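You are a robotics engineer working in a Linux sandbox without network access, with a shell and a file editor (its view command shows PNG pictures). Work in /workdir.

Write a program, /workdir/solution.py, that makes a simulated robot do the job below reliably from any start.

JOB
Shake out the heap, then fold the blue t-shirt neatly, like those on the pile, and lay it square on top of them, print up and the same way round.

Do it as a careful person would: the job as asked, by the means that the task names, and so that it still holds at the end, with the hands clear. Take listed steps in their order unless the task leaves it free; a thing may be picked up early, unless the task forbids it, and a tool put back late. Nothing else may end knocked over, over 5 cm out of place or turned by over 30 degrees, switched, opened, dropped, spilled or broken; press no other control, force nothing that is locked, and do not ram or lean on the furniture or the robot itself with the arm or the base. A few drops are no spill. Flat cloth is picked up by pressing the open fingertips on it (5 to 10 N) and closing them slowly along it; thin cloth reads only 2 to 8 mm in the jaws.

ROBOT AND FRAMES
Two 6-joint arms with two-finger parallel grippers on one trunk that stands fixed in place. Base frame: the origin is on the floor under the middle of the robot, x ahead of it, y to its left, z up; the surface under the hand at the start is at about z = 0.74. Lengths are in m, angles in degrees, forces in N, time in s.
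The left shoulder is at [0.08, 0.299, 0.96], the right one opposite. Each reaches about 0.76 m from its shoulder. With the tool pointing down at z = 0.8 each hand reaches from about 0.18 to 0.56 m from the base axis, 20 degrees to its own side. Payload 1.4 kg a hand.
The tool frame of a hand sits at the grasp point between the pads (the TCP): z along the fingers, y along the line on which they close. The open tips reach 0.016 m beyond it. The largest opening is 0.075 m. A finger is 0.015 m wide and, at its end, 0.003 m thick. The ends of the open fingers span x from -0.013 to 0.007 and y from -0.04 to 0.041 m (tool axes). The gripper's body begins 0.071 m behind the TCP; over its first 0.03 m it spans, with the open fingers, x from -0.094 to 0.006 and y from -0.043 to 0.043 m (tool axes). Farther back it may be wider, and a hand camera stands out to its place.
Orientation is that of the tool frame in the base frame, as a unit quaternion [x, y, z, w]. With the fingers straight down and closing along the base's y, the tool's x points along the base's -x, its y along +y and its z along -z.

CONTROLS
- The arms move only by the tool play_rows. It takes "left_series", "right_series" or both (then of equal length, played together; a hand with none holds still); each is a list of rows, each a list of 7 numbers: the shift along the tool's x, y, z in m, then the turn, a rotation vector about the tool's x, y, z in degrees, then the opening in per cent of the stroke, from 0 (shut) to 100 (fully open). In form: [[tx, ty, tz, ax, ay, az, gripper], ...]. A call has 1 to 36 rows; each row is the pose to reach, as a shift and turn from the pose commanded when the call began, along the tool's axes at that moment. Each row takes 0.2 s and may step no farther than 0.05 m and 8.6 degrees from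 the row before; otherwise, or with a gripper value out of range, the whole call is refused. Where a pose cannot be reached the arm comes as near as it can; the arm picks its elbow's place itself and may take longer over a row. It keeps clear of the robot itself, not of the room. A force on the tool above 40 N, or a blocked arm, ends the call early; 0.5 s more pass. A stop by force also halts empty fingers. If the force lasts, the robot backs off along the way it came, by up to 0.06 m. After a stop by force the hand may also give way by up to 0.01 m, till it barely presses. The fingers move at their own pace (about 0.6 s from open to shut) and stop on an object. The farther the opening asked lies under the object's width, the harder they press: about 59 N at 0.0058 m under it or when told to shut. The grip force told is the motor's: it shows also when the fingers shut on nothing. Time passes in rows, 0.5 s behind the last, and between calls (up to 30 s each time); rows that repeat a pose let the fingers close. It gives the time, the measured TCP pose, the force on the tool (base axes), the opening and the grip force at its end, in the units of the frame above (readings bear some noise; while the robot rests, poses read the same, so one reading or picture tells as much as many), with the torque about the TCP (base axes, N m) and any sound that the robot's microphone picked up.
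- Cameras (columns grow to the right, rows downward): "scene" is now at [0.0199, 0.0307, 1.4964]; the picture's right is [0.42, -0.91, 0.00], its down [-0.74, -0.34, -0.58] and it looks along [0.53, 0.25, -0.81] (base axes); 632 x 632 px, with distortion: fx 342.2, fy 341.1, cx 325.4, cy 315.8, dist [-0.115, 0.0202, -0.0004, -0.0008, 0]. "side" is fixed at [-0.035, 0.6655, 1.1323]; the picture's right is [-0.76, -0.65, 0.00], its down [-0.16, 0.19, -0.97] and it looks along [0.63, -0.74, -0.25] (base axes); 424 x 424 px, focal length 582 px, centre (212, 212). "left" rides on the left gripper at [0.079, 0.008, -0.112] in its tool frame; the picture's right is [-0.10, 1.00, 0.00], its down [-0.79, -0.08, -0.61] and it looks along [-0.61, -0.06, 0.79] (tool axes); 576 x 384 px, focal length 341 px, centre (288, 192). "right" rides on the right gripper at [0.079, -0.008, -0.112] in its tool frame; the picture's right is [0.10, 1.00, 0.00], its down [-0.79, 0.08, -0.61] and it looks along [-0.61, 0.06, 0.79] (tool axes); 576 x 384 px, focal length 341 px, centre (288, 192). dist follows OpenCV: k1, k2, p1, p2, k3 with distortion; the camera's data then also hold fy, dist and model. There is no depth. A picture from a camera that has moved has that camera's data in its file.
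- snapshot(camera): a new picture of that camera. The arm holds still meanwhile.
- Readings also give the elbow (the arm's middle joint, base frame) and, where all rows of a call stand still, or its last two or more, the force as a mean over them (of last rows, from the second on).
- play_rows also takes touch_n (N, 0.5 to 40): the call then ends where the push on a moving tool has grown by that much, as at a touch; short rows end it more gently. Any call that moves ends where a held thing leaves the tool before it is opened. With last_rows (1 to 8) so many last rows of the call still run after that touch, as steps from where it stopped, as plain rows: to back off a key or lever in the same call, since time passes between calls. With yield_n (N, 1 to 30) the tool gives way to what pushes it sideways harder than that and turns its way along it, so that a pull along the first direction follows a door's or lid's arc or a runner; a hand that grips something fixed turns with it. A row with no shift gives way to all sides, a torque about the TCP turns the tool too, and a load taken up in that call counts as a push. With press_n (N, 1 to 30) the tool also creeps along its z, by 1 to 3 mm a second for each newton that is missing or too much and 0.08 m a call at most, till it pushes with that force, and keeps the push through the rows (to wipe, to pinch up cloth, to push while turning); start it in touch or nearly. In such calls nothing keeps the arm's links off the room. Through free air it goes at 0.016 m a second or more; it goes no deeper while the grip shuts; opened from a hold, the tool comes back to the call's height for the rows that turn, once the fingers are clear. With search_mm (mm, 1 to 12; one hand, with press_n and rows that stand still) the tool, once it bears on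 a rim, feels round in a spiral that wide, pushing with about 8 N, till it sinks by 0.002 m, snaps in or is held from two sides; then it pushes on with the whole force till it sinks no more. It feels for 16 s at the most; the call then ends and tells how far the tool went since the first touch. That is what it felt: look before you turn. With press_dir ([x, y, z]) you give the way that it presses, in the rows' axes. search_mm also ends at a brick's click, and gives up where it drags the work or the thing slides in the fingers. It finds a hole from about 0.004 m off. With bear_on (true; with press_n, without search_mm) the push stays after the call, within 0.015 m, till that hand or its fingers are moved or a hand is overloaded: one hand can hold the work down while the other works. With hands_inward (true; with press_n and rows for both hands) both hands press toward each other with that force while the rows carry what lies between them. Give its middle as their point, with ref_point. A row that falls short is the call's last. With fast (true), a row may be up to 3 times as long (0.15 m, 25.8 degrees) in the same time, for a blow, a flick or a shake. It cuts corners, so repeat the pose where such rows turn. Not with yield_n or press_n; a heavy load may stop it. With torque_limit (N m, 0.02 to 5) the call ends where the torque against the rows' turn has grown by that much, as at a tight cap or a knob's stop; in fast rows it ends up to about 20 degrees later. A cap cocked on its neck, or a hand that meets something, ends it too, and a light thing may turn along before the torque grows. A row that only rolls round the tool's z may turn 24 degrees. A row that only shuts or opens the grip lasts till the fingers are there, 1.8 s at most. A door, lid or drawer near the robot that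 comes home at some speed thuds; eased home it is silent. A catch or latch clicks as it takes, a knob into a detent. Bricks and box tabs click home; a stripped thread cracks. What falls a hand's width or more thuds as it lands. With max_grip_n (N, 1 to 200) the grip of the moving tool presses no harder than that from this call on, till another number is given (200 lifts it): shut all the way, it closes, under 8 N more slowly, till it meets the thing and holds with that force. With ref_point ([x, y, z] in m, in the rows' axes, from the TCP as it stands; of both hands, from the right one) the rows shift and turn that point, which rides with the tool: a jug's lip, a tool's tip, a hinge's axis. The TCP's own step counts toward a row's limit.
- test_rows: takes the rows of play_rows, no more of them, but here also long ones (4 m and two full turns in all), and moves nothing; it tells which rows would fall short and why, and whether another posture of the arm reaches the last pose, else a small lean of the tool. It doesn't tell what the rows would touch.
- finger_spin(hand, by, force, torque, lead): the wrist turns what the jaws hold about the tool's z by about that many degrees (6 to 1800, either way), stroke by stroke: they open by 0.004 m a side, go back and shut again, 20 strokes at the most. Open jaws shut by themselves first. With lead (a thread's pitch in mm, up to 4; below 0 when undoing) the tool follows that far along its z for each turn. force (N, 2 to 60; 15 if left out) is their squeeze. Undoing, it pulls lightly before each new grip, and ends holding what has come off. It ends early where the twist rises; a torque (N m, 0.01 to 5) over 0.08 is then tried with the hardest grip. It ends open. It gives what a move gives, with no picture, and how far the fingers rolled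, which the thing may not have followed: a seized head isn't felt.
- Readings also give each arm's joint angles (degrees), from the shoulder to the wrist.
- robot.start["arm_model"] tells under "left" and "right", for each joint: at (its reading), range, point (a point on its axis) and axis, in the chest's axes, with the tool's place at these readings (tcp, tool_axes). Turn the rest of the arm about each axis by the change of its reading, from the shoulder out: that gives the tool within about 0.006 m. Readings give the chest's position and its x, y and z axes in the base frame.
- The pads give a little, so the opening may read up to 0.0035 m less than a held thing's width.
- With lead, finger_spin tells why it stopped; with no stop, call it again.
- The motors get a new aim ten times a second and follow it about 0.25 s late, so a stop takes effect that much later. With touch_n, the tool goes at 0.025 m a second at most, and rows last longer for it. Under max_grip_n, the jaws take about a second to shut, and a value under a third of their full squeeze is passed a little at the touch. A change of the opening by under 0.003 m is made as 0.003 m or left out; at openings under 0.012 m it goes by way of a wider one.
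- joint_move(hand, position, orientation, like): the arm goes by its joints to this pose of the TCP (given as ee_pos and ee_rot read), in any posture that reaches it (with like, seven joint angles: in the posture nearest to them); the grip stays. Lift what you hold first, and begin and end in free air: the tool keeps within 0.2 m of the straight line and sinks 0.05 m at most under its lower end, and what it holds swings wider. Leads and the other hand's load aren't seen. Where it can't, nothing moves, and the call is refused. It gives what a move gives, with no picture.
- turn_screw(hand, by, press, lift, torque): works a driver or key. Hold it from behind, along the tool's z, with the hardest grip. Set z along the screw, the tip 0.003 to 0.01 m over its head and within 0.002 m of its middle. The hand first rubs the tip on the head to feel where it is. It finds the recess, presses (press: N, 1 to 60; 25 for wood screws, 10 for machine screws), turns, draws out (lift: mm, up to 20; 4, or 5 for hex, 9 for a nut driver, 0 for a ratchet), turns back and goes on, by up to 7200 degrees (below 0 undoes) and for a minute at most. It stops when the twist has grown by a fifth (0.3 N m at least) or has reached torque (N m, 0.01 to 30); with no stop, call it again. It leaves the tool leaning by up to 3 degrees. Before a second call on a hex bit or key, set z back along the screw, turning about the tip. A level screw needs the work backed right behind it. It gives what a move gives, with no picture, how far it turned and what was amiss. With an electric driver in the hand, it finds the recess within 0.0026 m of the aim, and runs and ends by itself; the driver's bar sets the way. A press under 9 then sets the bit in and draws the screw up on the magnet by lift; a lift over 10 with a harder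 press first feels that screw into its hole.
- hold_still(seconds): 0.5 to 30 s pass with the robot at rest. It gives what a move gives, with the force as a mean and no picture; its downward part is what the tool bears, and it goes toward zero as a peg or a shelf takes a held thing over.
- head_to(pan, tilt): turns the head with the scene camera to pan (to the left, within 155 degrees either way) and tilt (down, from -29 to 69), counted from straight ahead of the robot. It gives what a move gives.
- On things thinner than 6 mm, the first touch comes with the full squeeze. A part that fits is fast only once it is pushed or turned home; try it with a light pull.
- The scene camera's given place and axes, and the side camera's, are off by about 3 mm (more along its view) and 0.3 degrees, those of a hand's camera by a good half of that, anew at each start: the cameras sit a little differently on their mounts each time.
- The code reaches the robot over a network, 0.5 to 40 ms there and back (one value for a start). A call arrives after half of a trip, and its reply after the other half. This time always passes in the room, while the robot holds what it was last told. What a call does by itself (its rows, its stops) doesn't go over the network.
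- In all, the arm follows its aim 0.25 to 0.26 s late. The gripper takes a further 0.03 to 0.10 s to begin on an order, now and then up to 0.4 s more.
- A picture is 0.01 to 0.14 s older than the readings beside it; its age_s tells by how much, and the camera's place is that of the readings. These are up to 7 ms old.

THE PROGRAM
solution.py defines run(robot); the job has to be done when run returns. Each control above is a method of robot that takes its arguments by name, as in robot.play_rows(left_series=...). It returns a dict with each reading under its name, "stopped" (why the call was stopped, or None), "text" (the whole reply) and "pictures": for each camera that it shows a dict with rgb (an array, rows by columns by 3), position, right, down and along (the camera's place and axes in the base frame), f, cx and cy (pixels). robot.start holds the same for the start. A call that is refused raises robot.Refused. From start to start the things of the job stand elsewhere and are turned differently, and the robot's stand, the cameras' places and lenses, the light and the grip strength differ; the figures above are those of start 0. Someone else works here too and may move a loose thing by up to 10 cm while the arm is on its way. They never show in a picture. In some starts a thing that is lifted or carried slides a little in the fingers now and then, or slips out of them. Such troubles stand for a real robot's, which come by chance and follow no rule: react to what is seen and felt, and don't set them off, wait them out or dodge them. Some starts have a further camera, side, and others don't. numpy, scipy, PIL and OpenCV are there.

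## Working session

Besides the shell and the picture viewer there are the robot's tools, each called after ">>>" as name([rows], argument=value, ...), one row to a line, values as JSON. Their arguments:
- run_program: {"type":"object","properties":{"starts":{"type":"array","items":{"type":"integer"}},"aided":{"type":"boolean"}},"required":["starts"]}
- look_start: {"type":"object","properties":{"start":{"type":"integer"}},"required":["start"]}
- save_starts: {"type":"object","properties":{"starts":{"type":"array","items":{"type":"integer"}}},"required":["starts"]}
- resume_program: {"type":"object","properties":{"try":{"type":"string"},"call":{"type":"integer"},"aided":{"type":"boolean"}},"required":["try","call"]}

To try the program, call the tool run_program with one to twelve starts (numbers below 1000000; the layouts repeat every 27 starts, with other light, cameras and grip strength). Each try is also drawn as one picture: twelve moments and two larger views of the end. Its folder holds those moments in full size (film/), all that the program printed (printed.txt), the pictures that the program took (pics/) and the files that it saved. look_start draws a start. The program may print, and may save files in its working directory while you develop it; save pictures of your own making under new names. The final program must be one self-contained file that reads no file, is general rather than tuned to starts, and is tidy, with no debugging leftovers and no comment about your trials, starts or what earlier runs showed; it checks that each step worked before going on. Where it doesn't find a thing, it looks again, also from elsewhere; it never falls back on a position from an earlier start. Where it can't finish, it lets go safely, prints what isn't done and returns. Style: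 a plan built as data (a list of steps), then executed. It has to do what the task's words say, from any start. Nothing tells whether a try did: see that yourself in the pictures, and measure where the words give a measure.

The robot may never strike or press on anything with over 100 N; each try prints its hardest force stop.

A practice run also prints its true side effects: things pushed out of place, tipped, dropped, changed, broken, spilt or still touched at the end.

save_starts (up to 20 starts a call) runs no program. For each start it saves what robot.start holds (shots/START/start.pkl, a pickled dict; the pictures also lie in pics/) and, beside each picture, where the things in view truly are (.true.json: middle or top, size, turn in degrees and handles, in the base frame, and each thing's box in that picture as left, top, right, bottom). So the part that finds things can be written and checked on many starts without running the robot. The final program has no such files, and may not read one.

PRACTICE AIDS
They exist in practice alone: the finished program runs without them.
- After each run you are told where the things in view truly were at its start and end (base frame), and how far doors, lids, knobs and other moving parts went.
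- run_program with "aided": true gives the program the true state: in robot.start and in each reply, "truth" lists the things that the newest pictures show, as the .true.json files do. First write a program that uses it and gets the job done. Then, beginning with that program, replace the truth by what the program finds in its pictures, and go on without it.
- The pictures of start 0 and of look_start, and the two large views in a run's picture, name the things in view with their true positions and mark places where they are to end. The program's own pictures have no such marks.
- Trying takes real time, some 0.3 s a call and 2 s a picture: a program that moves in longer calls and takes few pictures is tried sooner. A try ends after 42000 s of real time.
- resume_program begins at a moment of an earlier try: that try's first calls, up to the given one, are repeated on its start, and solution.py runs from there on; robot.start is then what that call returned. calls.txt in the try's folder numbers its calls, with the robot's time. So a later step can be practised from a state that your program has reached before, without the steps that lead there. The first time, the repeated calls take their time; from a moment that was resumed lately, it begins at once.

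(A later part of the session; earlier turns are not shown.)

```bash
cd /workdir && sed -n 400,800p dev/p3_job.py
```

```text
        if self.layings >= 5 or self.layings and self.shirt.area < 0.132:
            return None
        return self.hem_grips(0.008 if self.layings else 0.0047 if self.cuff_grips() else 0.0065)

    def lies_flat(self):
        if self.shirt.sun is None and 0 < self.layings < 6 and self.shirt.area > 0.143:
            return NEAR_PART.fit(self.shirt, self.flat.angle)[1]
        return self.lies_on_back()

    def lies_on_back(self):
        shirt = self.shirt
        if not self.layings or shirt.sun_area < 0.005 or shirt.area < 0.11:
            return None
        misfit, body = NEAR_PART.fit(shirt, self.flat.angle)
        collar = shirt.collar(body)
        log("  flat misfit %.4f area %.3f sun %.4f" % (misfit, shirt.area, shirt.sun_area), body.origin, body.angle, body.own(shirt.sun))  # DEV
        if collar is None or misfit > 0.007 or distance(body.own(shirt.sun), SUN) > 0.03 or distance(collar, shirt.sun) < 0.135:
            return None
        shoulder = Placing(shirt.sun, heading(shirt.sun - collar)).at((0.028 - SUN[0], -0.005 - CREASE))
        log("  shoulder depth %.3f" % shirt.depth(shoulder))  # DEV
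        return (shoulder, body.at((LENGTH, -0.02 - CREASE))) if shirt.depth(shoulder) > -0.012 else None

    def has_one_side_in(self):
        shirt = self.shirt
        if shirt.sun is not None or not 0.12 < shirt.area < 0.155:
            return None
        misfit, body = ONE_SIDE.fit(shirt, self.face_down.angle)
        collar = shirt.collar(body)
        log("  one side misfit %.4f area %.3f" % (misfit, shirt.area), body.origin, body.angle, collar is not None and body.own(collar))  # DEV
        return body if misfit < 0.0056 and collar is not None and abs(body.own(collar)[1] + 0.004) < 0.02 else None

    def is_strip(self):
        shirt = self.shirt
        middle, angle, size = shirt.box(self.strip.angle)
        strip = Placing(middle, angle).moved(-size[0] / 2, 0)
        collar = shirt.collar(strip)
        log("  strip", strip.origin, angle, size, "fill %.2f" % (shirt.area / size.prod()), collar is not None and strip.own(collar))  # DEV
        neat = np.all(np.abs(size - (LENGTH, STRIP_WIDTH)) < (0.025, 0.02)) and shirt.area > 0.88 * size.prod()
        return (strip, size[0]) if neat and shirt.sun is None and (collar is None or abs(strip.own(collar)[1]) < 0.028) else None

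    def strip_is_near(self):
        found = self.is_strip()
        return found if found and distance(self.shoulders(found[0])["right"], SHOULDER["right"][:2]) < SHOULDER_REACH + 0.025 + 0.02 * self.draws else None

    def is_packet(self):
        shirt = self.shirt
        if shirt.sun_area < 0.0045:
            return None
        middle, angle, size = shirt.box(heading(shirt.points.mean(axis=0) - shirt.sun))
        packet = Placing(middle, angle)
        sticking_out = (np.abs(packet.own(shirt.outline)) - size / 2).max()
        log("  packet", middle, angle, size, "fill %.2f out %.3f" % (shirt.area / size.prod(), sticking_out), packet.own(shirt.sun))  # DEV
        neat = np.all(np.abs(size - FOLDED) < 0.024) and shirt.area > 0.86 * size.prod() and sticking_out < 0.018
        return (packet, size) if neat and abs(packet.own(shirt.sun)[1]) < 0.025 else None

    def packet_points_away(self):
        found = self.is_packet()
        return found if found and abs(found[0].angle - PACKET_HEADING) < 20 else None

    def lies_on_pile(self):
        stack = self.sun_due is not None and not self.shirt and self.table.stack(self.view)
        if not stack or not 0.0045 < stack.sun_area < 0.008:
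            return False
        added = stack.outline[self.bare_pile.depth(stack.outline) < -0.006] if self.bare_pile else stack.outline
        overhang = (np.abs(to_local(*self.table.pile, added)) - FOLDED / 2).max(initial=0)
        log("  stack overhang %.3f sun %.4f" % (overhang, stack.sun_area), to_local(self.sun_due, self.table.pile[1], stack.sun))  # DEV
        return True  # DEV
        return overhang < 0.027 and np.abs(to_local(self.sun_due, self.table.pile[1], stack.sun)).max() < 0.022

    # ------------------------------------------------------------ steps

    def survey(self, _):
        """Turns the head till it sees table, pile and shirt."""
        self.park()
        for pan, tilt in ((3, 55), (15, 50), (-15, 52), (0, 45), (0, 65)):
            self.robot.head_to(pan=pan, tilt=tilt)
            view = self.picture("survey")
            try:
                self.lay_out(Table(view))
            except Trouble:
                continue
            if self.table.shirt(view, TABLE):
                return
        raise Trouble("the pile and the shirt are not both in sight")

    def fetch(self, _):
        """Lifts the shirt with the right hand, off the pile if it lies there, and puts it down in front of the robot."""
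        if self.shirt:
            self.pinch({"right": self.spot("right", self.shirt.points.mean(axis=0))})
        else:
            self.shirt, pile = self.table.stack(self.view), Placing(*self.table.pile)
            middle = pile.at(pile.own(self.shirt.points.mean(axis=0)).clip(-0.04, 0.04))
            self.pinch({"right": within_reach("right", middle, 0.62)}, level=PILE_TOP + 0.002)
        self.carry([{"right": self.arms.shifted("right", up=0.2)}]
                   + [{"right": facing("right", self.spreading.at((along, 0.12)), z, tilt)} for along, z, tilt in ((0.1, 1.3, 80), (0.3, 1.25, 80), (0.3, 0.79, 10))], speed=0.3)
        self.check_hold(["right"])
        self.release(["right"])
        self.sun_due, self.shaken = None, False

    def shake_out(self, _):
        """Lifts the heap by its near edge, shakes it and lays it down in a line."""
        shirt = self.shirt
        self.pinch({"left": self.spot("left", shirt.tip_toward(heading(SHOULDER["left"][:2] / 2 - shirt.points.mean(axis=0))))})
        self.lay_line()
        self.shaken = True

    def spread(self, _):
        """Lays the shirt out by its cuffs, or else by two ends that lie far apart."""
        ends = self.cuff_grips()
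        if not ends:
            self.pinch({"left": self.loose_end()})
            self.lay_line()
            LOG["tag"] = "line"  # DEV
            self.look()
            if not self.shirt:
                raise Trouble("the shirt is not in sight")
            ends = {hand: self.spot(hand, self.shirt.tip_toward(self.spreading.angle + turn)) for hand, turn in zip(HANDS, (0, 180))}
        if distance(*ends.values()) > 0.3:
            self.lay_across(ends)

    def turn_on_back(self, body):
        self.layings += 1
        self.turn_over(*body.at([(0.065, -0.185), (LENGTH, -0.15)]), self.flat.moved(0, 0.2), TURN_OVER)

    def fold_far_side(self, crease):
        """Lifts the shirt along a crease, so that the side beyond it falls behind, and lays it on its face."""
        self.turn_over(*crease, self.face_down.moved(0, CREASE), TURN_FOLDED, two_layers=["right"])
        self.hem_toward, self.layings, self.draws, self.scoops = None, 0, 0, 0

    def fold_near_side(self, body):
        """Takes the near cuff and hem corner, draws the shirt closer by them and turns that side over onto the back."""
        def stage(frame, own, height, bank):
            return along_crease({hand: frame.at(own[k]) - errors[hand][:2] for k, hand in enumerate(HANDS)}, frame.angle, height, bank)

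        arms, shirt = self.arms, self.shirt
        points = {"left": self.spot("left", shirt.tip_toward(body.angle - 100)),
                  "right": self.spot("right", shirt.tip_near(body.at((LENGTH + 0.01, -HALF_WIDTH - 0.01))))}
        own = np.array([body.own(points[hand]) for hand in HANDS])
        log("  own", own.ravel())  # DEV
        own[1, 0] = max(own[1, 0], LENGTH - 0.018)
        errors = self.pinch_exactly(points, {"left": (body.angle, 5), "right": (body.angle + 180, 5)})
        goal = self.strip.moved(self.strip.own(body.origin)[0] / 2, max(0, 0.225 - self.strip.at(own[0])[0]))
        self.carry([{hand: at_height(arms.pose[hand], TABLE + 0.014) for hand in HANDS}, stage(goal, own, 0.018, -10),
                    stage(goal, own, (0.1, 0.018), -10), stage(goal, own + [[0, 0.02], [0, 0]], (0.09, 0.018), -10)], speed=0.15)
        far_edge = [body.own(shirt.inside_edges(body, along, 0.002)["left"])[1] for along in (0.1, 0.41)]
        body = self.follow(shirt.template(body, (-1, -0.04)), goal.moved(0, -0.015))
        first = np.array([body.own((arms.position(hand) + errors[hand])[:2]) for hand in HANDS])
        flat = np.array([[first[0, 0], own[0, 1]], first[1]])
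        last = flat * [1, -1] + np.outer(np.subtract(far_edge, STRIP_WIDTH), [0, 2]) + [[0.012, -0.006], [0.0, -0.012]]
        log("  drawn", body.origin, body.angle, first.ravel(), last.ravel())  # DEV
        self.carry([stage(body, (first + last) / 2 + cos * (first - last) / 2, 0.016 + np.array([1 if cos > 0 else sin, sin]) * (0.006 + 0.3 * (last - flat)[:, 1]), 12 * cos - 22)
                    for cos, sin in map(unit, range(30, 181, 30))], speed=0.15)
        self.catch_up()
        self.check_hold(HANDS)
        self.picture("draped")  # DEV
        self.brush_off(body.angle + 90, [(0.015, 0.012), (0.04, 0.02), (0.05, 0.06)])

    def draw_closer(self, found):
        """Swings the strip's upper end toward the robot, so that the right hand reaches its near shoulder."""
        def swung(point, turn):
            return to_base(pivot, turn, point - pivot)

        strip, length = found
        self.draws += 1
        pivot, point, shoulder = strip.at((length - 0.08, 0)), self.shirt.inside_edges(strip, 0.075, 0.01)["right"], self.shoulders(strip)["right"]
        turn = next((turn for turn in range(3, 20) if swung(point, turn)[0] < 0.26
                     or distance(swung(shoulder, turn), SHOULDER["right"][:2]) < SHOULDER_REACH), 20)
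        self.pinch_exactly({"left": point}, {"left": (strip.angle + 90, 5)})
        first = self.arms.pose["left"]
        last = first + [*(swung(point, turn + 2) - point), 0, turn, 0, 0]
        self.carry([{"left": at_height(pose, TABLE + 0.012)} for pose in (first, last, last)], speed=0.1)
        self.release(["left"], press=0.015)

    def fold_in_half(self, found):
        """Takes the shoulders, draws the strip taut by them and lays them on the corners of the hem."""
        arms, shirt, (strip, length) = self.arms, self.shirt, found
        angle, shoulders, draw = strip.angle, self.shoulders(strip), 0.05 * unit(strip.angle + 180)
        log("  shoulders", shoulders)  # DEV
        leans = {"left": (angle + 65, 25), "right": (angle + 100, 15)}
        last_errors = self.sight(self.grips(shirt.inside_edges(strip, length - 0.115, 0.03), leans))
        errors = self.pinch_exactly(shoulders, {"left": (angle + 65, 3), "right": (angle + 122, 20)})
        first = {hand: arms.pose[hand] + [*draw, 0, 0, 0, 0] for hand in HANDS}
        self.carry([{hand: at_height(poses[hand], TABLE + 0.022 - errors[hand][2]) for hand in HANDS} for poses in (arms.pose, first)], speed=0.15)
        drawn = self.follow(shirt.template(strip, (0.185, -1)), strip.moved(-0.05, 0))
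        hem = drawn.moved(length - 0.002, strip.own(sum(shirt.inside_edges(strip, length - 0.05, 0).values()) / 2)[1])
        held = {hand: (arms.position(hand) + errors[hand])[:2] for hand in HANDS}
        log("  hem", hem.origin, hem.angle, [hem.own(held[hand]) for hand in HANDS], [strip.own(shoulders[hand]) for hand in HANDS])  # DEV
        middle = (hem.own(sum(held.values()) / 2) + strip.own(sum(shoulders.values()) / 2))[1] / 2 - 0.003
        span = max(distance(*held.values()), distance(*shoulders.values())) + 0.008
        landing = {hand: hem.at((0.004 * SIDE[hand] - 0.003 - strip.own(shoulders[hand])[0], middle + SIDE[hand] * span / 2)) for hand in HANDS}
        last = {hand: np.array([*landing[hand] - last_errors[hand][:2], 0, *leans[hand], bank]) for hand, bank in zip(HANDS, (0, 30))}
        self.carry([{hand: at_height(first[hand] + share * (last[hand] - first[hand]), TABLE + height - last_errors[hand][2]) for hand in HANDS}
                    for share, height in ((0.1, 0.1), (0.3, 0.16), (0.5, 0.17), (0.7, 0.135), (0.9, 0.07), (1, 0.022))], speed=0.2)
        self.catch_up()
        self.check_hold(HANDS)
        self.picture("draped")  # DEV
        self.brush_off(hem.angle, [(0.015, 0.008), (0.055, 0.014), (0.06, 0.06)])
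        self.picture("draped")  # DEV
        self.comb(hem.moved(0.015, 0), 0.11, last_errors["left"])

    def turn_packet(self, found):
        """Draws the folded shirt round by a corner of its fold till the collar points away."""
        arms, (packet, size) = self.arms, found
        self.scoop({"left": packet.at((-size[0] / 2, size[1] / 2 - 0.04))}, {"left": packet.angle + 15}, 0, 0.028)
        self.check_hold(["left"])
        start, pivot, turn = arms.pose["left"][:2], packet.at((-0.02, -0.115)), PACKET_HEADING - packet.angle
        self.carry([{"left": lying("left", to_base(pivot, share * turn, start - pivot), TABLE + 0.02, packet.angle + 15 + share * turn, SCOOP_BANK - 42 * share)}
                    for share in np.linspace(0, 1, 5)], speed=0.15)
        self.picture("draped")  # DEV
        self.slip_out("left", PACKET_HEADING + 180)

    def landmarks(self, frame, level, angles):
        """Where in a frame the sun and the fingertips are seen, while the folded shirt is held and lies at a level."""
        view = self.picture("placed held" if level > TABLE else "scooped")
        seen = {hand: fingertip(view, self.arms.position(hand)[:2], level + 0.012, angle) for hand, angle in angles.items()}
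        seen["sun"] = sun_near(view, frame.at((0.065, 0)), level + THICKNESS)
        return {part: frame.own(place) for part, place in seen.items() if place is not None}

    def lay_on_pile(self, found):
        """Lifts the folded shirt by its sides, next to the collar, and draws it onto the pile."""
        def inward(frame, skew=SCOOP_SKEW):
            return {hand: frame.angle + (skew - 90) * SIDE[hand] for hand in HANDS}

        def stage(frame, height, laid, bank=SCOOP_BANK, lifted=1.0):
            """Poses that have the fold at a frame's origin and so high over the table, with a share of the shirt laid down."""
            poses = {}
            for hand, (length, out) in held.items():
                point = frame.at(laid * ((length, 0) - missed[hand]) + (1 - laid) * ((-0.03, 0) - missed["sun"]) + (0, out))
                z = felt[hand] + height + 0.018 + (length - 0.01) * (1 - laid**1.4)
                poses[hand] = lying(hand, point, z, inward(frame)[hand], bank)
                if hand not in flat:  # stretched out, this hand holds its edge upright
                    point = within_reach(hand, to_base(point, frame.angle, (-0.034 * laid, 0.014 * laid)), 0.758)
                    poses[hand] = blend(poses[hand], facing(hand, point, z + 0.06 * laid, 80 - 18 * laid) + [0, 0, 0, 12, 0, 15], lifted)
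            return poses

        arms, (packet, size), rise = self.arms, found, PILE_TOP - TABLE
        start, goal = packet.moved(-size[0] / 2, 0), Placing(*self.table.pile).moved(-size[0] / 2, 0)
        flat = HANDS if distance(goal.at((0.175, -0.09)), SHOULDER["right"][:2]) < 0.68 else HANDS[:1]
        felt = self.scoop(self.shirt.inside_edges(start, min(0.175, 0.405 - size[0]) - 0.01 * self.scoops, 0), inward(start, 0), SCOOP_SKEW, 0.04 + 0.005 * self.scoops)
        self.carry([{hand: at_height(arms.shifted(hand, 0.02 * unit(start.angle + 90 * SIDE[hand])), felt[hand] + 0.016) for hand in HANDS}] * 2, speed=0.2)
        if min(map(arms.width, HANDS)) < ALL_LAYERS - 0.0006 * self.scoops:
            self.picture("scooped")  # DEV
            self.scoops = min(self.scoops + 1, 3)
            for hand in HANDS:
                self.slip_out(hand, start.angle + 90 * SIDE[hand])
            raise Trouble("the fingers do not catch all layers")
        sun, seen = start.own(self.shirt.sun), self.landmarks(start, TABLE, {hand: inward(start)[hand] for hand in flat})
        start, due = start.moved(*(seen["sun"] - sun)), {part: place - seen["sun"] + sun + TAUT * (part in HANDS) for part, place in seen.items()}
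        held, missed = {hand: start.own(arms.position(hand)[:2]) + TAUT for hand in HANDS}, dict.fromkeys([*HANDS, "sun"], np.zeros(2))
        log("  held", held, "due", due, "moved", seen["sun"] - sun, felt)  # DEV
        self.carry([stage(start, 0, laid, lifted=1 - laid) for laid in (1, 0.7, 0.4)] + [stage(start.moved(0.09, 0), rise + 0.03, 0)], speed=0.2)
        self.bare_pile, self.sun_due = self.table.stack(self.view), goal.at(sun)
        self.carry([stage(start.moved(0.09, 0).toward(goal, share), rise + 0.03, 0) for share in (0.33, 0.67, 0.9, 1, 1)], speed=0.2)
        for landing in range(3):
            self.check_hold(HANDS)
            self.picture("hanging")  # DEV
            self.carry([stage(goal, rise + 0.012 * laid, laid, SCOOP_BANK + 12 * laid) for laid in np.linspace(0, 1, 7)], speed=0.18)
            self.catch_up(down=0.03)
            self.touch_down(flat)
            seen = self.landmarks(goal, PILE_TOP, inward(goal))
            off = {part: seen[part] - due[part] if part in seen and part in due else 1.4 * (seen["sun"] - sun) for part in missed}
            off["sun"] = 1.4 * off["sun"] - 0.2 * (off["left"] + off["right"])
            log("  off", {k: (v * 1000).round() for k, v in off.items()})  # DEV
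            self.side_look("placed held")  # DEV
            if np.abs(list(off.values())).max() < 0.008 + 0.004 * landing or landing == 2:
                break
            self.carry([{hand: arms.shifted(hand, up=0.03) for hand in HANDS}] + [stage(goal, rise + 0.02, laid) for laid in (0.7, 0.4, 0.1)], speed=0.2)
            missed = {part: missed[part] + off[part].clip(-0.025, 0.025) for part in off}
            self.carry([stage(goal, rise + 0.03, 0)] * 3, speed=0.2)
        for hand in reversed(HANDS):
            self.slip_out(hand, goal.angle + 90 * SIDE[hand], up=0.022 + arms.position(hand)[2] - arms.pose[hand][2])
            self.picture("placed held")  # DEV
        self.side_look("placed held")  # DEV

    def side_look(self, tag):  # DEV
        try: log_look(self.robot.snapshot(camera="side"), tag)  # DEV
        except self.robot.Refused: pass  # DEV

    def let_go(self):
        """Lowers whatever is held onto the table, opens the hands and takes them clear."""
        arms = self.arms
        for _ in range(4):
            try:
                empty = [hand for hand in HANDS if arms.opening[hand] < 10 and not arms.holds(hand)]
                if empty:
                    arms.play({hand: [(None, 50)] for hand in empty})
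                holding = [hand for hand in HANDS if arms.holds(hand)]
                if self.spreading and any(arms.pose[hand][2] > 0.82 for hand in holding):
                    self.carry([{hand: facing(hand, self.spreading.at((0.4 if hand == "left" else 0.12, 0.1)), 0.78) for hand in holding}], speed=0.3)
                if holding:
                    self.release(holding)
                    self.hem_toward = None
                return self.park()
            except (Trouble, self.robot.Refused):
                continue


# Each step: its name, its action, the check that shows it done, and how often it may be tried.
PLAN = [
    ("find the pile and the shirt", Job.survey, Job.sees_things, 3),
    ("bring the shirt in front of the robot", Job.fetch, Job.lies_beside_pile, 6),
    ("shake out the heap", Job.shake_out, Job.is_shaken, 8),
    ("spread the shirt", Job.spread, Job.shows_hem, 40),
    ("swing it out flat", Job.lay_by_hem, Job.lies_flat, 20),
    ("turn it on its back", Job.turn_on_back, Job.lies_on_back, 14),
    ("fold its far side in", Job.fold_far_side, Job.has_one_side_in, 12),
    ("fold its near side in", Job.fold_near_side, Job.is_strip, 10),
    ("draw it closer", Job.draw_closer, Job.strip_is_near, 12),
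    ("fold it in half", Job.fold_in_half, Job.is_packet, 10),
    ("turn it round", Job.turn_packet, Job.packet_points_away, 10),
    ("lay it on the pile", Job.lay_on_pile, Job.lies_on_pile, 16),
]
ON_TABLE = range(1, len(PLAN) - 1)


def next_step(job, tried):
    """The step that follows the last one whose result is in view, and what that one's check has found."""
    def check(step):
        return (step not in ON_TABLE or job.shirt and job.sun_due is None) and PLAN[step][2](job)

    step, found = next(((step + 1, found) for step in range(tried, -1, -1) if (found := check(step))), (0, None))
    if step == tried + 1 and step in ON_TABLE and (ahead := check(step)):
        return step + 1, ahead
    return step, found


def run(robot):
    robot = Counting(robot)  # DEV
    job, step, found, tries = Job(robot), 0, None, [0] * len(PLAN)
    LOG["job"] = job  # DEV
    while step < len(PLAN):
        name, action, _, most_tries = PLAN[step]
        if tries[step] == most_tries:
            print(f"Not done: {', '.join(name for name, *_ in PLAN[step:])}.")
            return
        tries[step] += 1
        log("STEP", name, "t", job.arms.reading["time"])  # DEV
        try:
            action(job, found)
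        except (Trouble, robot.Refused) as trouble:
            print(f"Could not {name}: {trouble}.")
            log("TROUBLE", trouble)  # DEV
        job.let_go()
        LOG["tag"] = TAGS[step]  # DEV
        if job.table:
            job.look()
        if step == 0 and robot.start["time"] > 0: step = resume(job)  # DEV
        step, found = next_step(job, step)
```

```bash
cd /workdir && cat dev/p2_see.py; cat dev/d_log.py dev/d_resume.py dev/d_tail.py dev/seen_now.py dev/build.sh
```

```text
# ---------------------------------------------------------------- seeing

CELL, CORNER, CELLS = 0.002, np.array([0.1, -0.7]), (500, 750)
GRID = CORNER + CELL * np.stack(np.indices(CELLS), axis=-1)


def project(camera, points):
    """Pixel columns and rows of points in the base frame."""
    ray = np.asarray(points, float) - camera["position"]
    depth = np.maximum(ray @ camera["along"], 1e-3)
    x, y = ray @ camera["right"] / depth, ray @ camera["down"] / depth
    k1, k2, p1, p2, k3 = camera.get("dist", np.zeros(5))
    r2 = np.minimum(x * x + y * y, 4.0)
    scale = 1 + r2 * (k1 + r2 * (k2 + r2 * k3))
    x, y = x * scale + 2 * p1 * x * y + p2 * (r2 + 2 * x * x), y * scale + p1 * (r2 + 2 * y * y) + 2 * p2 * x * y
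    return np.stack([camera["f"] * x + camera["cx"], camera.get("fy", camera["f"]) * y + camera["cy"]], axis=-1)


def sample(camera, points):
    pixels = project(camera, points).astype(np.float32)
    picture = cv2.GaussianBlur(np.ascontiguousarray(camera["rgb"]).astype(np.float32), (0, 0), 0.6)
    return cv2.remap(picture, pixels[..., 0], pixels[..., 1], cv2.INTER_LINEAR)


def white_balance(camera):
    """Gains that give the green table top its standard colour."""
    colours = sample(camera, np.dstack([GRID, np.full(CELLS, TABLE)])[100:340:4, 250:600:4]).reshape(-1, 3)
    greens = colours[(colours[:, 1] > colours[:, 0]) & (colours[:, 1] > 1.05 * colours[:, 2])]
    return np.array([120.0, 148.0, 118.0]) / np.median(greens, axis=0) if len(greens) > 200 else np.ones(3)


def colours_in(picture, darkest=35):
    """Masks of blue cloth, yellow print, white and green table top."""
    r, g, b = np.moveaxis(picture, -1, 0)
    return {"blue": (b > 1.04 * g) & (b > 1.28 * r) & (b > 22),
            "yellow": (r > 1.5 * b) & (g > 1.45 * b) & (r > 0.82 * g) & (r > 80),
            "white": (g < 1.1 * r) & (np.minimum(np.minimum(r, g), b) > 105),
            "green": (g > 1.1 * r) & (g > 1.06 * b) & (g > darkest)}


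def colours_at(camera, points):
    return colours_in(sample(camera, points) * white_balance(camera))


def from_above(camera, z):
    return colours_at(camera, np.dstack([GRID, np.full(CELLS, z)]))


def disc(radius):
    size = 2 * round(radius / CELL) + 1
    return cv2.getStructuringElement(cv2.MORPH_ELLIPSE, (size, size))


def morph(mask, operation, radius):
    return cv2.morphologyEx(mask.astype(np.uint8), operation, disc(radius)) > 0


def area(mask):
    return mask.sum() * CELL**2


def patches(mask, least=0.002):
    """The connected parts of a mask with at least this area, largest first, their holes filled."""
    labels, count = ndimage.label(mask)
    sizes = np.bincount(labels.ravel(), minlength=count + 1)[1:] * CELL**2
    return [ndimage.binary_fill_holes(labels == k + 1) for k in np.argsort(-sizes) if sizes[k] >= least]


def hull(mask):
    filled = np.zeros(CELLS, np.uint8)
    cv2.fillConvexPoly(filled, cv2.convexHull(cv2.findNonZero(mask.astype(np.uint8))), 1)
    return filled > 0


class Shape:
    """A region of the table as seen from above."""

    def __init__(self, mask):
        self.mask, self.points, self.area = mask, GRID[mask], area(mask)
        inside, outside = (cv2.distanceTransform(m.astype(np.uint8), cv2.DIST_L2, 5) for m in (mask, ~mask))
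        self.field = CELL * np.where(mask, inside - 0.5, 0.5 - outside)
        contours = cv2.findContours(mask.astype(np.uint8), cv2.RETR_EXTERNAL, cv2.CHAIN_APPROX_NONE)[0]
        self.outline = CORNER + CELL * max(contours, key=len)[:, 0, ::-1]  # has the region on its left

    def depth(self, points):
        """How far inside the region points lie; below zero outside."""
        cells = (np.asarray(points) - CORNER) / CELL
        return ndimage.map_coordinates(self.field, cells.reshape(-1, 2).T, order=1, mode="nearest").reshape(cells.shape[:-1])

    def tip_at(self, point, radius=0.042):
        """A place to pinch, just inside the outline at a point."""
        return self.points[np.linalg.norm(self.points - point, axis=1) < radius].mean(axis=0)

    def tip_near(self, point):
        return self.tip_at(self.outline[np.argmin(np.linalg.norm(self.outline - point, axis=1))])

    def tip_toward(self, angle):
        return self.tip_at(self.points[np.argmax(self.points @ unit(angle))])

    def far_cuff(self, angle):
        """A cuff at the far end toward a heading, known by the armpit's notch beside it, or None.

        Returns its corner, and 1 if the shoulder goes on to the left from there, else -1.
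        """
        cover = cv2.filter2D(self.mask.astype(np.float32), -1, disc(0.032) / disc(0.032).sum())
        bulge = 0.52 - cover[tuple(np.round((self.outline - CORNER) / CELL).astype(int).T)]
        short = (self.outline @ unit(angle)).max() - self.outline @ unit(angle)
        found = []
        for k in np.flatnonzero((bulge == ndimage.maximum_filter1d(bulge, 25, mode="wrap")) & (bulge > 0.07) & (short < 0.04)):
            near = (k + np.arange(-90, 91)) % len(bulge)
            apart = np.linalg.norm(self.outline[near] - self.outline[k], axis=1)
            notch = (0.01 - bulge[near]).clip(0, 0.16) * (short[near] < 0.17) * np.exp(-((apart - 0.11) / 0.05) ** 2)
            found.append((min(bulge[k], 0.2) * notch.max(), k, 1 if np.argmax(notch) < 90 else -1))
        score, k, side = max(found, default=(0, 0, 0))
        log("  cuff score %.4f" % score, self.outline[k], side)  # DEV
        return (self.outline[k], side) if score > 0.009 else None

    def collar(self, frame):
        """The dip between the collar's two peaks near a frame's origin, or None."""
        outs, downs = np.arange(-0.12, 0.121, 0.002), np.arange(-0.05, 0.08, 0.001)
        top = downs[-1] - 0.001 * (self.depth(frame.at(np.stack(np.meshgrid(downs, outs), axis=-1))) / CELL + 0.5).clip(0, 1).sum(axis=1)
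        peaks = ((np.roll(top, 8) + np.roll(top, -8)) / 2 - top).clip(max=0.016) * (np.abs(outs) < 0.103)
        pairs = 0.8 * np.minimum(peaks[:, None], peaks) + 0.1 * (peaks[:, None] + peaks) - 8 * (outs - outs[:, None] - 0.103) ** 2
        middle = sum(np.unravel_index(np.argmax(pairs), pairs.shape)) // 2
        log("  collar %.1f" % (1000 * pairs.max()), top[middle], outs[middle])  # DEV
        return frame.at((top[middle], outs[middle])) if pairs.max() > 0.004 else None

    def inside_edges(self, frame, along, inset):
        """For each hand the point that lies so far inside its edge of the region, at one place along a frame."""
        own = frame.own(self.points)
        across = own[np.abs(own[:, 0] - along) < 0.015, 1]
        return {"left": frame.at((along, across.max() - inset)), "right": frame.at((along, across.min() + inset))}

    def inside_top(self, frame, out, inset):
        """The point that lies so far inside the region's upper end, at one place across a frame."""
        own = frame.own(self.points)
        return frame.at((own[np.abs(own[:, 1] - out) < 0.004, 0].min() + inset, out))

    def template(self, frame, least):
        """The part of the outline that lies beyond a point of a frame, along both its axes."""
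        own = frame.own(self.outline[::10])
        return Template(*[pair for pair in zip(own, own[1:]) if np.all(pair[0] > least)])

    def box(self, near_angle):
        """Middle, heading and size of the rectangle that fits best, turned about like near_angle."""
        angles = near_angle + np.arange(-45, 45, 0.5)
        spans = [np.percentile(to_local(0, angle, self.outline), [4, 96], axis=0) for angle in angles]
        gaps = [np.abs(to_local(0, angle, self.outline)[:, None] - span).min(axis=(1, 2)).clip(max=0.01).mean()
                for angle, span in zip(angles, spans)]
        best = int(np.argmin(gaps))
        return to_base(0, angles[best], spans[best].mean(axis=0)), angles[best], spans[best][1] - spans[best][0] + CELL


class Cloth(Shape):
    """A shirt as seen from above, with the middle of the sun in its print if that shows."""

    def __init__(self, mask, colours, z):
        super().__init__(mask)
        sun = morph(colours["yellow"] & mask, cv2.MORPH_CLOSE, 0.008)
        letters = morph(colours["white"] & (self.field > 0.01) & ~morph(sun, cv2.MORPH_DILATE, 0.008), cv2.MORPH_OPEN, 0.003)
        self.sun, self.sun_area = GRID[sun].mean(axis=0) if area(sun) > 0.001 else None, area(sun)
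        self.marks = {colour: (Shape(part), z) for colour, part in (("green", mask), ("yellow", sun), ("white", letters)) if part.any()}


def cloth_in(colours, free):
    """Blue cloth together with its print."""
    large_white = morph(morph(colours["white"], cv2.MORPH_OPEN, 0.022), cv2.MORPH_DILATE, 0.02)
    ink = colours["yellow"] | (colours["white"] & free & ~large_white)
    return morph(colours["blue"] | (morph(colours["blue"] | ink, cv2.MORPH_CLOSE, 0.008) & morph(ink, cv2.MORPH_DILATE, 0.008)),
                 cv2.MORPH_OPEN, 0.003)


def fingertip(camera, near, z, angle):
    """The end of a finger that lies on cloth at height z and points along a heading to about this place, or None."""
    colours = from_above(camera, z)
    cloth = cloth_in(colours, False)
    fingers = morph(cloth, cv2.MORPH_CLOSE, 0.025) & morph(~(cloth | colours["green"] | colours["white"]), cv2.MORPH_OPEN, 0.002)
    for finger in patches(fingers & (np.linalg.norm(GRID - near + 0.025 * unit(angle), axis=-1) < 0.05), 0.00005):
        ahead = GRID[finger] @ unit(angle)
        return GRID[finger][ahead > ahead.max() - 0.004].mean(axis=0)
    return None


def sun_near(camera, near, z):
    """The middle of the print's sun on cloth at height z."""
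    for sun in patches(from_above(camera, z)["yellow"] & (np.linalg.norm(GRID - near, axis=-1) < 0.1)):
        return GRID[sun].mean(axis=0)
    raise Trouble("the print is not in sight")


def slack_between(camera, left, right):
    """By how much the cloth that hangs between two points is longer than their span."""
    drop = np.arange(-0.05, 0.35, 0.003)
    colours = colours_at(camera, (left + right) / 2 - drop[:, None, None] * [0, 0, 1])
    span, sag = distance(left, right), drop[np.argmax(colours["blue"] | colours["yellow"])]
    return math.hypot(span, 2 * max(sag, 0)) - span


def reading_error(camera, tip, marks, expected):
    """Shift and turn from where fingertips are read to where they truly lie, judged by the borders of the cloth in their own camera.

    marks gives for each colour that borders on the blue its shape on the table and its height.
    """
    def grown(mask, pixels):
        return cv2.dilate(cv2.morphologyEx(mask.astype(np.uint8), cv2.MORPH_OPEN, np.ones((7, 7))), np.ones((2 * pixels + 1,) * 2)) > 0

    def on_cloth(colour, error):
        turn = Rotation.from_rotvec(error[3:])
        eye, turned = tip + error[:3] + turn.apply(camera["position"] - tip), turn.apply(rays[colour])
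        return (eye + turned * (marks[colour][1] - eye[2]) / np.minimum(turned[:, 2:], -0.05))[:, :2]

    def misfits(error, slack):
        gaps = np.concatenate([marks[colour][0].depth(on_cloth(colour, error)) / (slack - 0.002 / rays[colour][:, 2]) for colour in rays])
        return np.append(np.sign(gaps) * np.sqrt(np.log1p(gaps**2) * 60 / max(len(gaps), 150)), (error - expected) / usual)

    colours = colours_in(cv2.GaussianBlur(camera["rgb"].astype(np.float32), (0, 0), 1.2) * white_balance(camera), darkest=60)
    colours["white"] &= ~grown(colours["yellow"], 14)
    error, usual, rays = expected, np.array([0.009, 0.009, 0.008, 0.03, 0.03, 0.03]), {}
    for colour in marks:
        rows, columns = (a[::3] for a in np.nonzero(grown(colours[colour], 1) & ~grown(colours[colour], 0) & grown(colours["blue"], 10)))
        seen = camera["along"] + (np.outer(columns - camera["cx"], camera["right"]) + np.outer(rows - camera["cy"], camera["down"])) / camera["f"]
        rays[colour] = seen / np.linalg.norm(seen, axis=1, keepdims=True)
        places = on_cloth(colour, error)
        rays[colour] = rays[colour][(np.linalg.norm(places - tip[:2], axis=1) < 0.27) & (rays[colour][:, 2] < -0.2)
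                                    & (np.abs(marks[colour][0].depth(places)) < 0.05)]
    for slack in (0.008, 0.0):
        error = least_squares(misfits, error, x_scale=usual, args=(slack,), max_nfev=25).x
    log("  located", (error[:3] * 1000).round(), np.degrees(error[3:]).round(1), "cost %.0f" % (misfits(error, 0) ** 2).sum(), [len(r) for r in rays.values()])  # DEV
    reading_error.seen = {colour: on_cloth(colour, error) for colour in rays}  # DEV
    return error.clip(-3.5 * usual, 3.5 * usual)


class Table:
    """The table top, the pile on it and the free room beside the pile."""

    def __init__(self, camera):
        colours = from_above(camera, TABLE)
        greens = patches(morph(colours["green"], cv2.MORPH_OPEN, 0.004), 0.1)
        if not greens:
            raise Trouble("the table is not in sight")
        self.top = hull(greens[0])
        self.top_depth = Shape(self.top).depth
        self.pile = self.find_pile(camera)
        if self.pile is None:
            raise Trouble("the pile is not in sight")
        taken = morph(self.top & colours["white"], cv2.MORPH_OPEN, 0.003)
        cloth = morph(cloth_in(colours, False) & self.top, cv2.MORPH_DILATE, 0.006)
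        open_top = morph((colours["green"] | cloth) & self.top & ~taken, cv2.MORPH_OPEN, 0.004)
        self.board = np.all(np.abs(to_local(*self.pile, GRID) + [0.008, 0]) < BOARD / 2 + 0.004, axis=-1)
        behind_pile = np.all(np.abs(to_local(*self.pile, GRID)) < BOARD / 2 + 0.07, axis=-1) & ~colours["green"]
        self.taken = self.board | (behind_pile & hull(self.pile_seen(cloth)))
        self.free = Shape(patches(open_top | self.taken, 0.1)[0] & ~self.taken)

    def pile_seen(self, cloth):
        return min(patches(cloth, 0.015), key=lambda patch: np.linalg.norm(GRID[patch].mean(axis=0) - self.pile[0]))

    def find_pile(self, camera):
        """Middle and collar heading of the stack of blue cloth that has a white board round it, or None."""
        colours = from_above(camera, PILE_TOP - 0.021)
        for patch in patches(cloth_in(colours, False) & morph(self.top, cv2.MORPH_DILATE, 0.03), 0.03):
            rim = morph(patch, cv2.MORPH_DILATE, 0.02) & ~patch
            sun = colours["yellow"] & patch
            if colours["white"][rim].mean() > 0.2 and area(sun) > 0.002:
                shape = Shape(patch)
                middle, angle, size = shape.box(heading(shape.points.mean(axis=0) - GRID[sun].mean(axis=0)))
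                if np.all(np.abs(size - FOLDED) < 0.04):
                    return middle + 0.002 * unit(angle), angle
        return None

    def shirt(self, camera, z, thickness=0.0, behind_arms=False):
        """The loose shirt beside the pile, with its top at height z and without its sides; or None."""
        colours = from_above(camera, z)
        room = morph(self.top, cv2.MORPH_DILATE, 0.03) & ~morph(self.taken, cv2.MORPH_DILATE, 0.004)
        if thickness:
            room &= cloth_in(from_above(camera, z - 0.8 * thickness), self.free.field > 0.012)
        parts = patches(cloth_in(colours, self.free.field > 0.012) & room, 0.002 if behind_arms else 0.008)
        parts = [part for part in parts if self.top[part].mean() > 0.5]
        return Cloth(np.any(parts, axis=0) if behind_arms else parts[0], colours, z) if parts else None

    def stack(self, camera):
        """The pile together with whatever cloth lies on it, or None."""
        colours = from_above(camera, PILE_TOP + THICKNESS)
        parts = [part for part in patches(cloth_in(colours, False), 0.02) if area(part & self.board) > 0.01]
        return Cloth(parts[0], colours, PILE_TOP + THICKNESS) if parts else None


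class Template:
    """Stretches of outline that have the cloth on their left."""

    def __init__(self, *stretches):
        points, normals = [], []
        for a, b in np.array([pair for corners in stretches for pair in zip(corners, corners[1:])]):
            count = max(2, round(np.linalg.norm(b - a) / 0.012))
            points += [a + (b - a) * (k + 0.5) / count for k in range(count)]
            normals += [unit(heading(b - a) + 90)] * count
        self.points, self.inward = np.array(points), np.array(normals)

    def misfit(self, shape, placings):
        """The mean gap, each at most 0.015 m, between outline and template for rows of (x, y, angle)."""
        turn, gap = np.radians(placings[:, 2:]), 0.0
        for offset in (-0.006, 0.006):
            x, y = (self.points + offset * self.inward).T
            placed = np.stack([x * np.cos(turn) - y * np.sin(turn), x * np.sin(turn) + y * np.cos(turn)], axis=-1)
            gap = gap + np.abs(shape.depth(placings[:, None, :2] + placed) - offset) / 2
        return np.minimum(gap, 0.015).mean(axis=1)

    def fit(self, shape, near_angle):
        """Misfit and placing of the best match that is turned about like near_angle."""
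        return self.search(shape, GRID[::6, ::6][shape.field[::6, ::6] > 0.02], near_angle + np.arange(-36, 37, 6.0))

    def follow(self, shape, guess):
        """Misfit and placing of the best match close to a guess."""
        middles = guess.at(self.points.mean(axis=0)) + 0.008 * (np.array(list(np.ndindex(11, 11))) - 5)
        return self.search(shape, middles, guess.angle + np.arange(-9, 10, 3.0))

    def search(self, shape, middles, angles):
        def placings(places, turns):
            return np.vstack([np.column_stack([places - to_base(0, turn, pivot), np.full(len(places), turn)]) for turn in turns])

        pivot, found = self.points.mean(axis=0), []
        trials = placings(middles, angles)
        for best in trials[np.argsort(self.misfit(shape, trials))[:4]]:
            for size in (1.0, 1.0, 0.5, 0.5, 0.25, 0.25, 0.12):
                trials = placings(to_base(best[:2], best[2], pivot) + 0.005 * size * (np.array(list(np.ndindex(3, 3))) - 1),
                                  best[2] + 2.5 * size * np.array([-1, 0, 1]))
                scores = self.misfit(shape, trials)
                best = trials[np.argmin(scores)]
            found.append((float(scores.min()), Placing(best[:2], best[2])))
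        return min(found, key=lambda match: match[0])


class Placing:
    """Where the shirt's own coordinates (down from the collar, out to one side) lie on the table."""

    def __init__(self, origin, angle, side=1):
        self.origin, self.angle, self.side = np.array(origin), float(angle), float(side)

    def at(self, points):
        return to_base(self.origin, self.angle, np.asarray(points) * [1, self.side])

    def own(self, points):
        return to_local(self.origin, self.angle, points) * [1, self.side]

    def moved(self, down, out):
        return Placing(self.at((down, out)), self.angle, self.side)

    def toward(self, other, share):
        return Placing(self.origin + share * (other.origin - self.origin), self.angle + share * (other.angle - self.angle), self.side)


BACK_NECK, COLLAR, SEAM = (0.02, 0.0), (0.0, 0.057), (0.04, 0.152)
CUFF_TOP, CUFF_LOW, ARMPIT, HEM = (0.125, 0.262), (0.21, 0.2), (0.195, 0.17), (0.47, 0.17)
LENGTH, HALF_WIDTH = HEM
BODY = Template([(0.3, -HALF_WIDTH), (LENGTH, -HALF_WIDTH), HEM, (0.3, HALF_WIDTH)])
SUN = (0.175, 0.0)
NEAR_PART = Template([(0.027, 0.12), COLLAR, BACK_NECK, (0.0, -0.057), (0.036, -0.14)],
                     [(0.24, -HALF_WIDTH), (LENGTH, -HALF_WIDTH), (LENGTH, 0.08)])
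CREASE = 0.1
ONE_SIDE = Template([(LENGTH, -0.08), (LENGTH, 0.08)], [(0.45, CREASE), (0.04, CREASE)], [COLLAR, BACK_NECK, (0.0, -0.057)])
import time, pickle, json, traceback
np.set_printoptions(precision=3, suppress=True, linewidth=200, legacy="1.25")
LOG = {"t0": time.time(), "n": 0, "moves": [], "looks": [], "time": 0, "limit": 280, "step": ""}
def log(*a):
    if a[0] == "STEP": LOG["step"] = a[1]; LOG["fresh"] = 1
    with open("log.txt", "a") as f: print(*a, file=f)
class TimeUp(Exception): pass
class Counting:
    def __init__(s, r): s._r = r; s.start = r.start; s.Refused = r.Refused
    def __getattr__(s, name):
        def f(**kw):
            early = LOG["step"].startswith(("shake", "spread", "bring"))
            if LOG["time"] > LOG["limit"] + (0 if early else 60 if LOG["step"].startswith(("swing", "turn it on")) else 250) and LOG.pop("fresh", 0): raise TimeUp()
            LOG["fresh"] = 0
            o = getattr(s._r, name)(**kw); LOG["n"] += 1; LOG["last"] = o; LOG["time"] = o.get("time", LOG["time"])
            if name == "joint_move": log("  #%d joint_move" % LOG["n"], o["time"])
            return o
        return f
def log_move(arms, paths, chunk):
    r = arms.reading
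    s = f"  #{LOG['n']} t={r['time']} real={time.time()-LOG['t0']:.0f} rows={len(chunk)}" + (f" STOP={r['stopped']}" if r['stopped'] else "")
    gap = min(arm_gaps(row.get('left', arms.pose['left'])[None, :6], row.get('right', arms.pose['right'])[None, :6])[0, 0] for row in chunk)
    if gap < 0.06: s += f" gap={gap:.3f}"
    for h in paths:
        s += f"\n      {h[0]} {arms.pose[h][:3]} y{arms.pose[h][3]:.0f} t{arms.pose[h][4]:.0f} b{arms.pose[h][5]:.0f} err={((arms.position(h)-arms.pose[h][:3])*1000).round().astype(int)} F={np.round(r[h+'_wrist_force']).astype(int)} w={arms.width(h)*1000:.1f}"
    extra = [l for l in r['text'].split('\n') if not l.startswith(('left_', 'right_', 'time', 'chest', 'head', 'left joints allow', 'right joints allow'))]
    if extra: s += f"\n      TEXT {extra}"
    log(s)
    LOG["moves"].append(dict(n=LOG['n'], rows=chunk, r={k: v for k, v in r.items() if k not in ('pictures', 'arm_model')}))
    pickle.dump(LOG["moves"], open("moves.pkl", "wb"))
TAGS = ["heap", "heap", "laid", "laid", "flat", "flat", "one side", "strip", "strip", "packet", "packet", "final"]
def log_look(reply, tag=""):
    tag = tag or LOG["tag"]
    t = [t for t in reply.get("truth", []) if t["name"] == "blue t-shirt"]
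    log(f"  #{LOG['n']} LOOK {tag}", *([{k: v for k, v in t[0].items() if k not in ("name", "corners")}] if t else []))
    LOG["looks"].append(dict(n=LOG['n'], tag=tag, truth=reply.get("truth"), r={k: v for k, v in reply.items() if k not in ('pictures', 'text', 'arm_model', 'truth')}))
    pickle.dump(LOG["looks"], open("looks.pkl", "wb"))




def resume(job):
    LOG["limit"] = job.arms.reading["time"]; LOG["resumed"] = 1
    job.hem_toward, job.shaken, job.layings = job.flat.angle, True, 1
    for hand in HANDS: job.errors_seen[hand] += [np.array(e) for e in SEEN[hand]]
    return len(PLAN) - 2


_run = run
def inspect(job):
    LOG["fresh"] = 0
    c = job.table.pile[0]; d = unit(heading(c - SHOULDER["left"][:2]))
    job.carry([{"left": facing("left", c - 0.14 * d, z, 50)} for z in (0.95, 0.87, 0.87, 0.87)], speed=0.5)
    job.picture("inspect", "left"); job.park()
def run(robot):
    try: _run(robot); inspect(LOG["job"])
    except TimeUp: log("TIME UP")
    except Exception: log(traceback.format_exc()); print("CRASH")
    log("END", LOG["time"])

SEEN = {'left': [[0.0037, 0.0033, 0.0, 0.0472, -0.0044, -0.0646], [0.0077, -0.0051, -0.002, 0.0406, -0.0306, -0.0785], [0.0117, 0.0075, -0.003, 0.0425, -0.0074, -0.0646], [0.0059, 0.0061, -0.004, 0.0432, 0.0252, -0.0768], [0.0068, 0.0047, -0.003, 0.0476, 0.0123, -0.082], [0.0034, 0.0011, 0.002, 0.0557, -0.0081, -0.0663]], 'right': [[-0.0003, -0.0036, -0.002, -0.0056, 0.018, -0.0087], [0.0047, -0.0037, -0.003, -0.0041, 0.0032, 0.0035], [0.0039, -0.005, -0.001, 0.0024, 0.0131, 0.0035], [0.0024, -0.0082, -0.001, -0.001, 0.0384, 0.0], [0.0062, -0.0033, -0.009, -0.005, 0.0587, 0.0157]]}
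cd /workdir/dev; cat p0_head.py d_log.py p1_arm.py p2_see.py p3_job.py seen_now.py d_resume.py d_tail.py > ../solution.py
```

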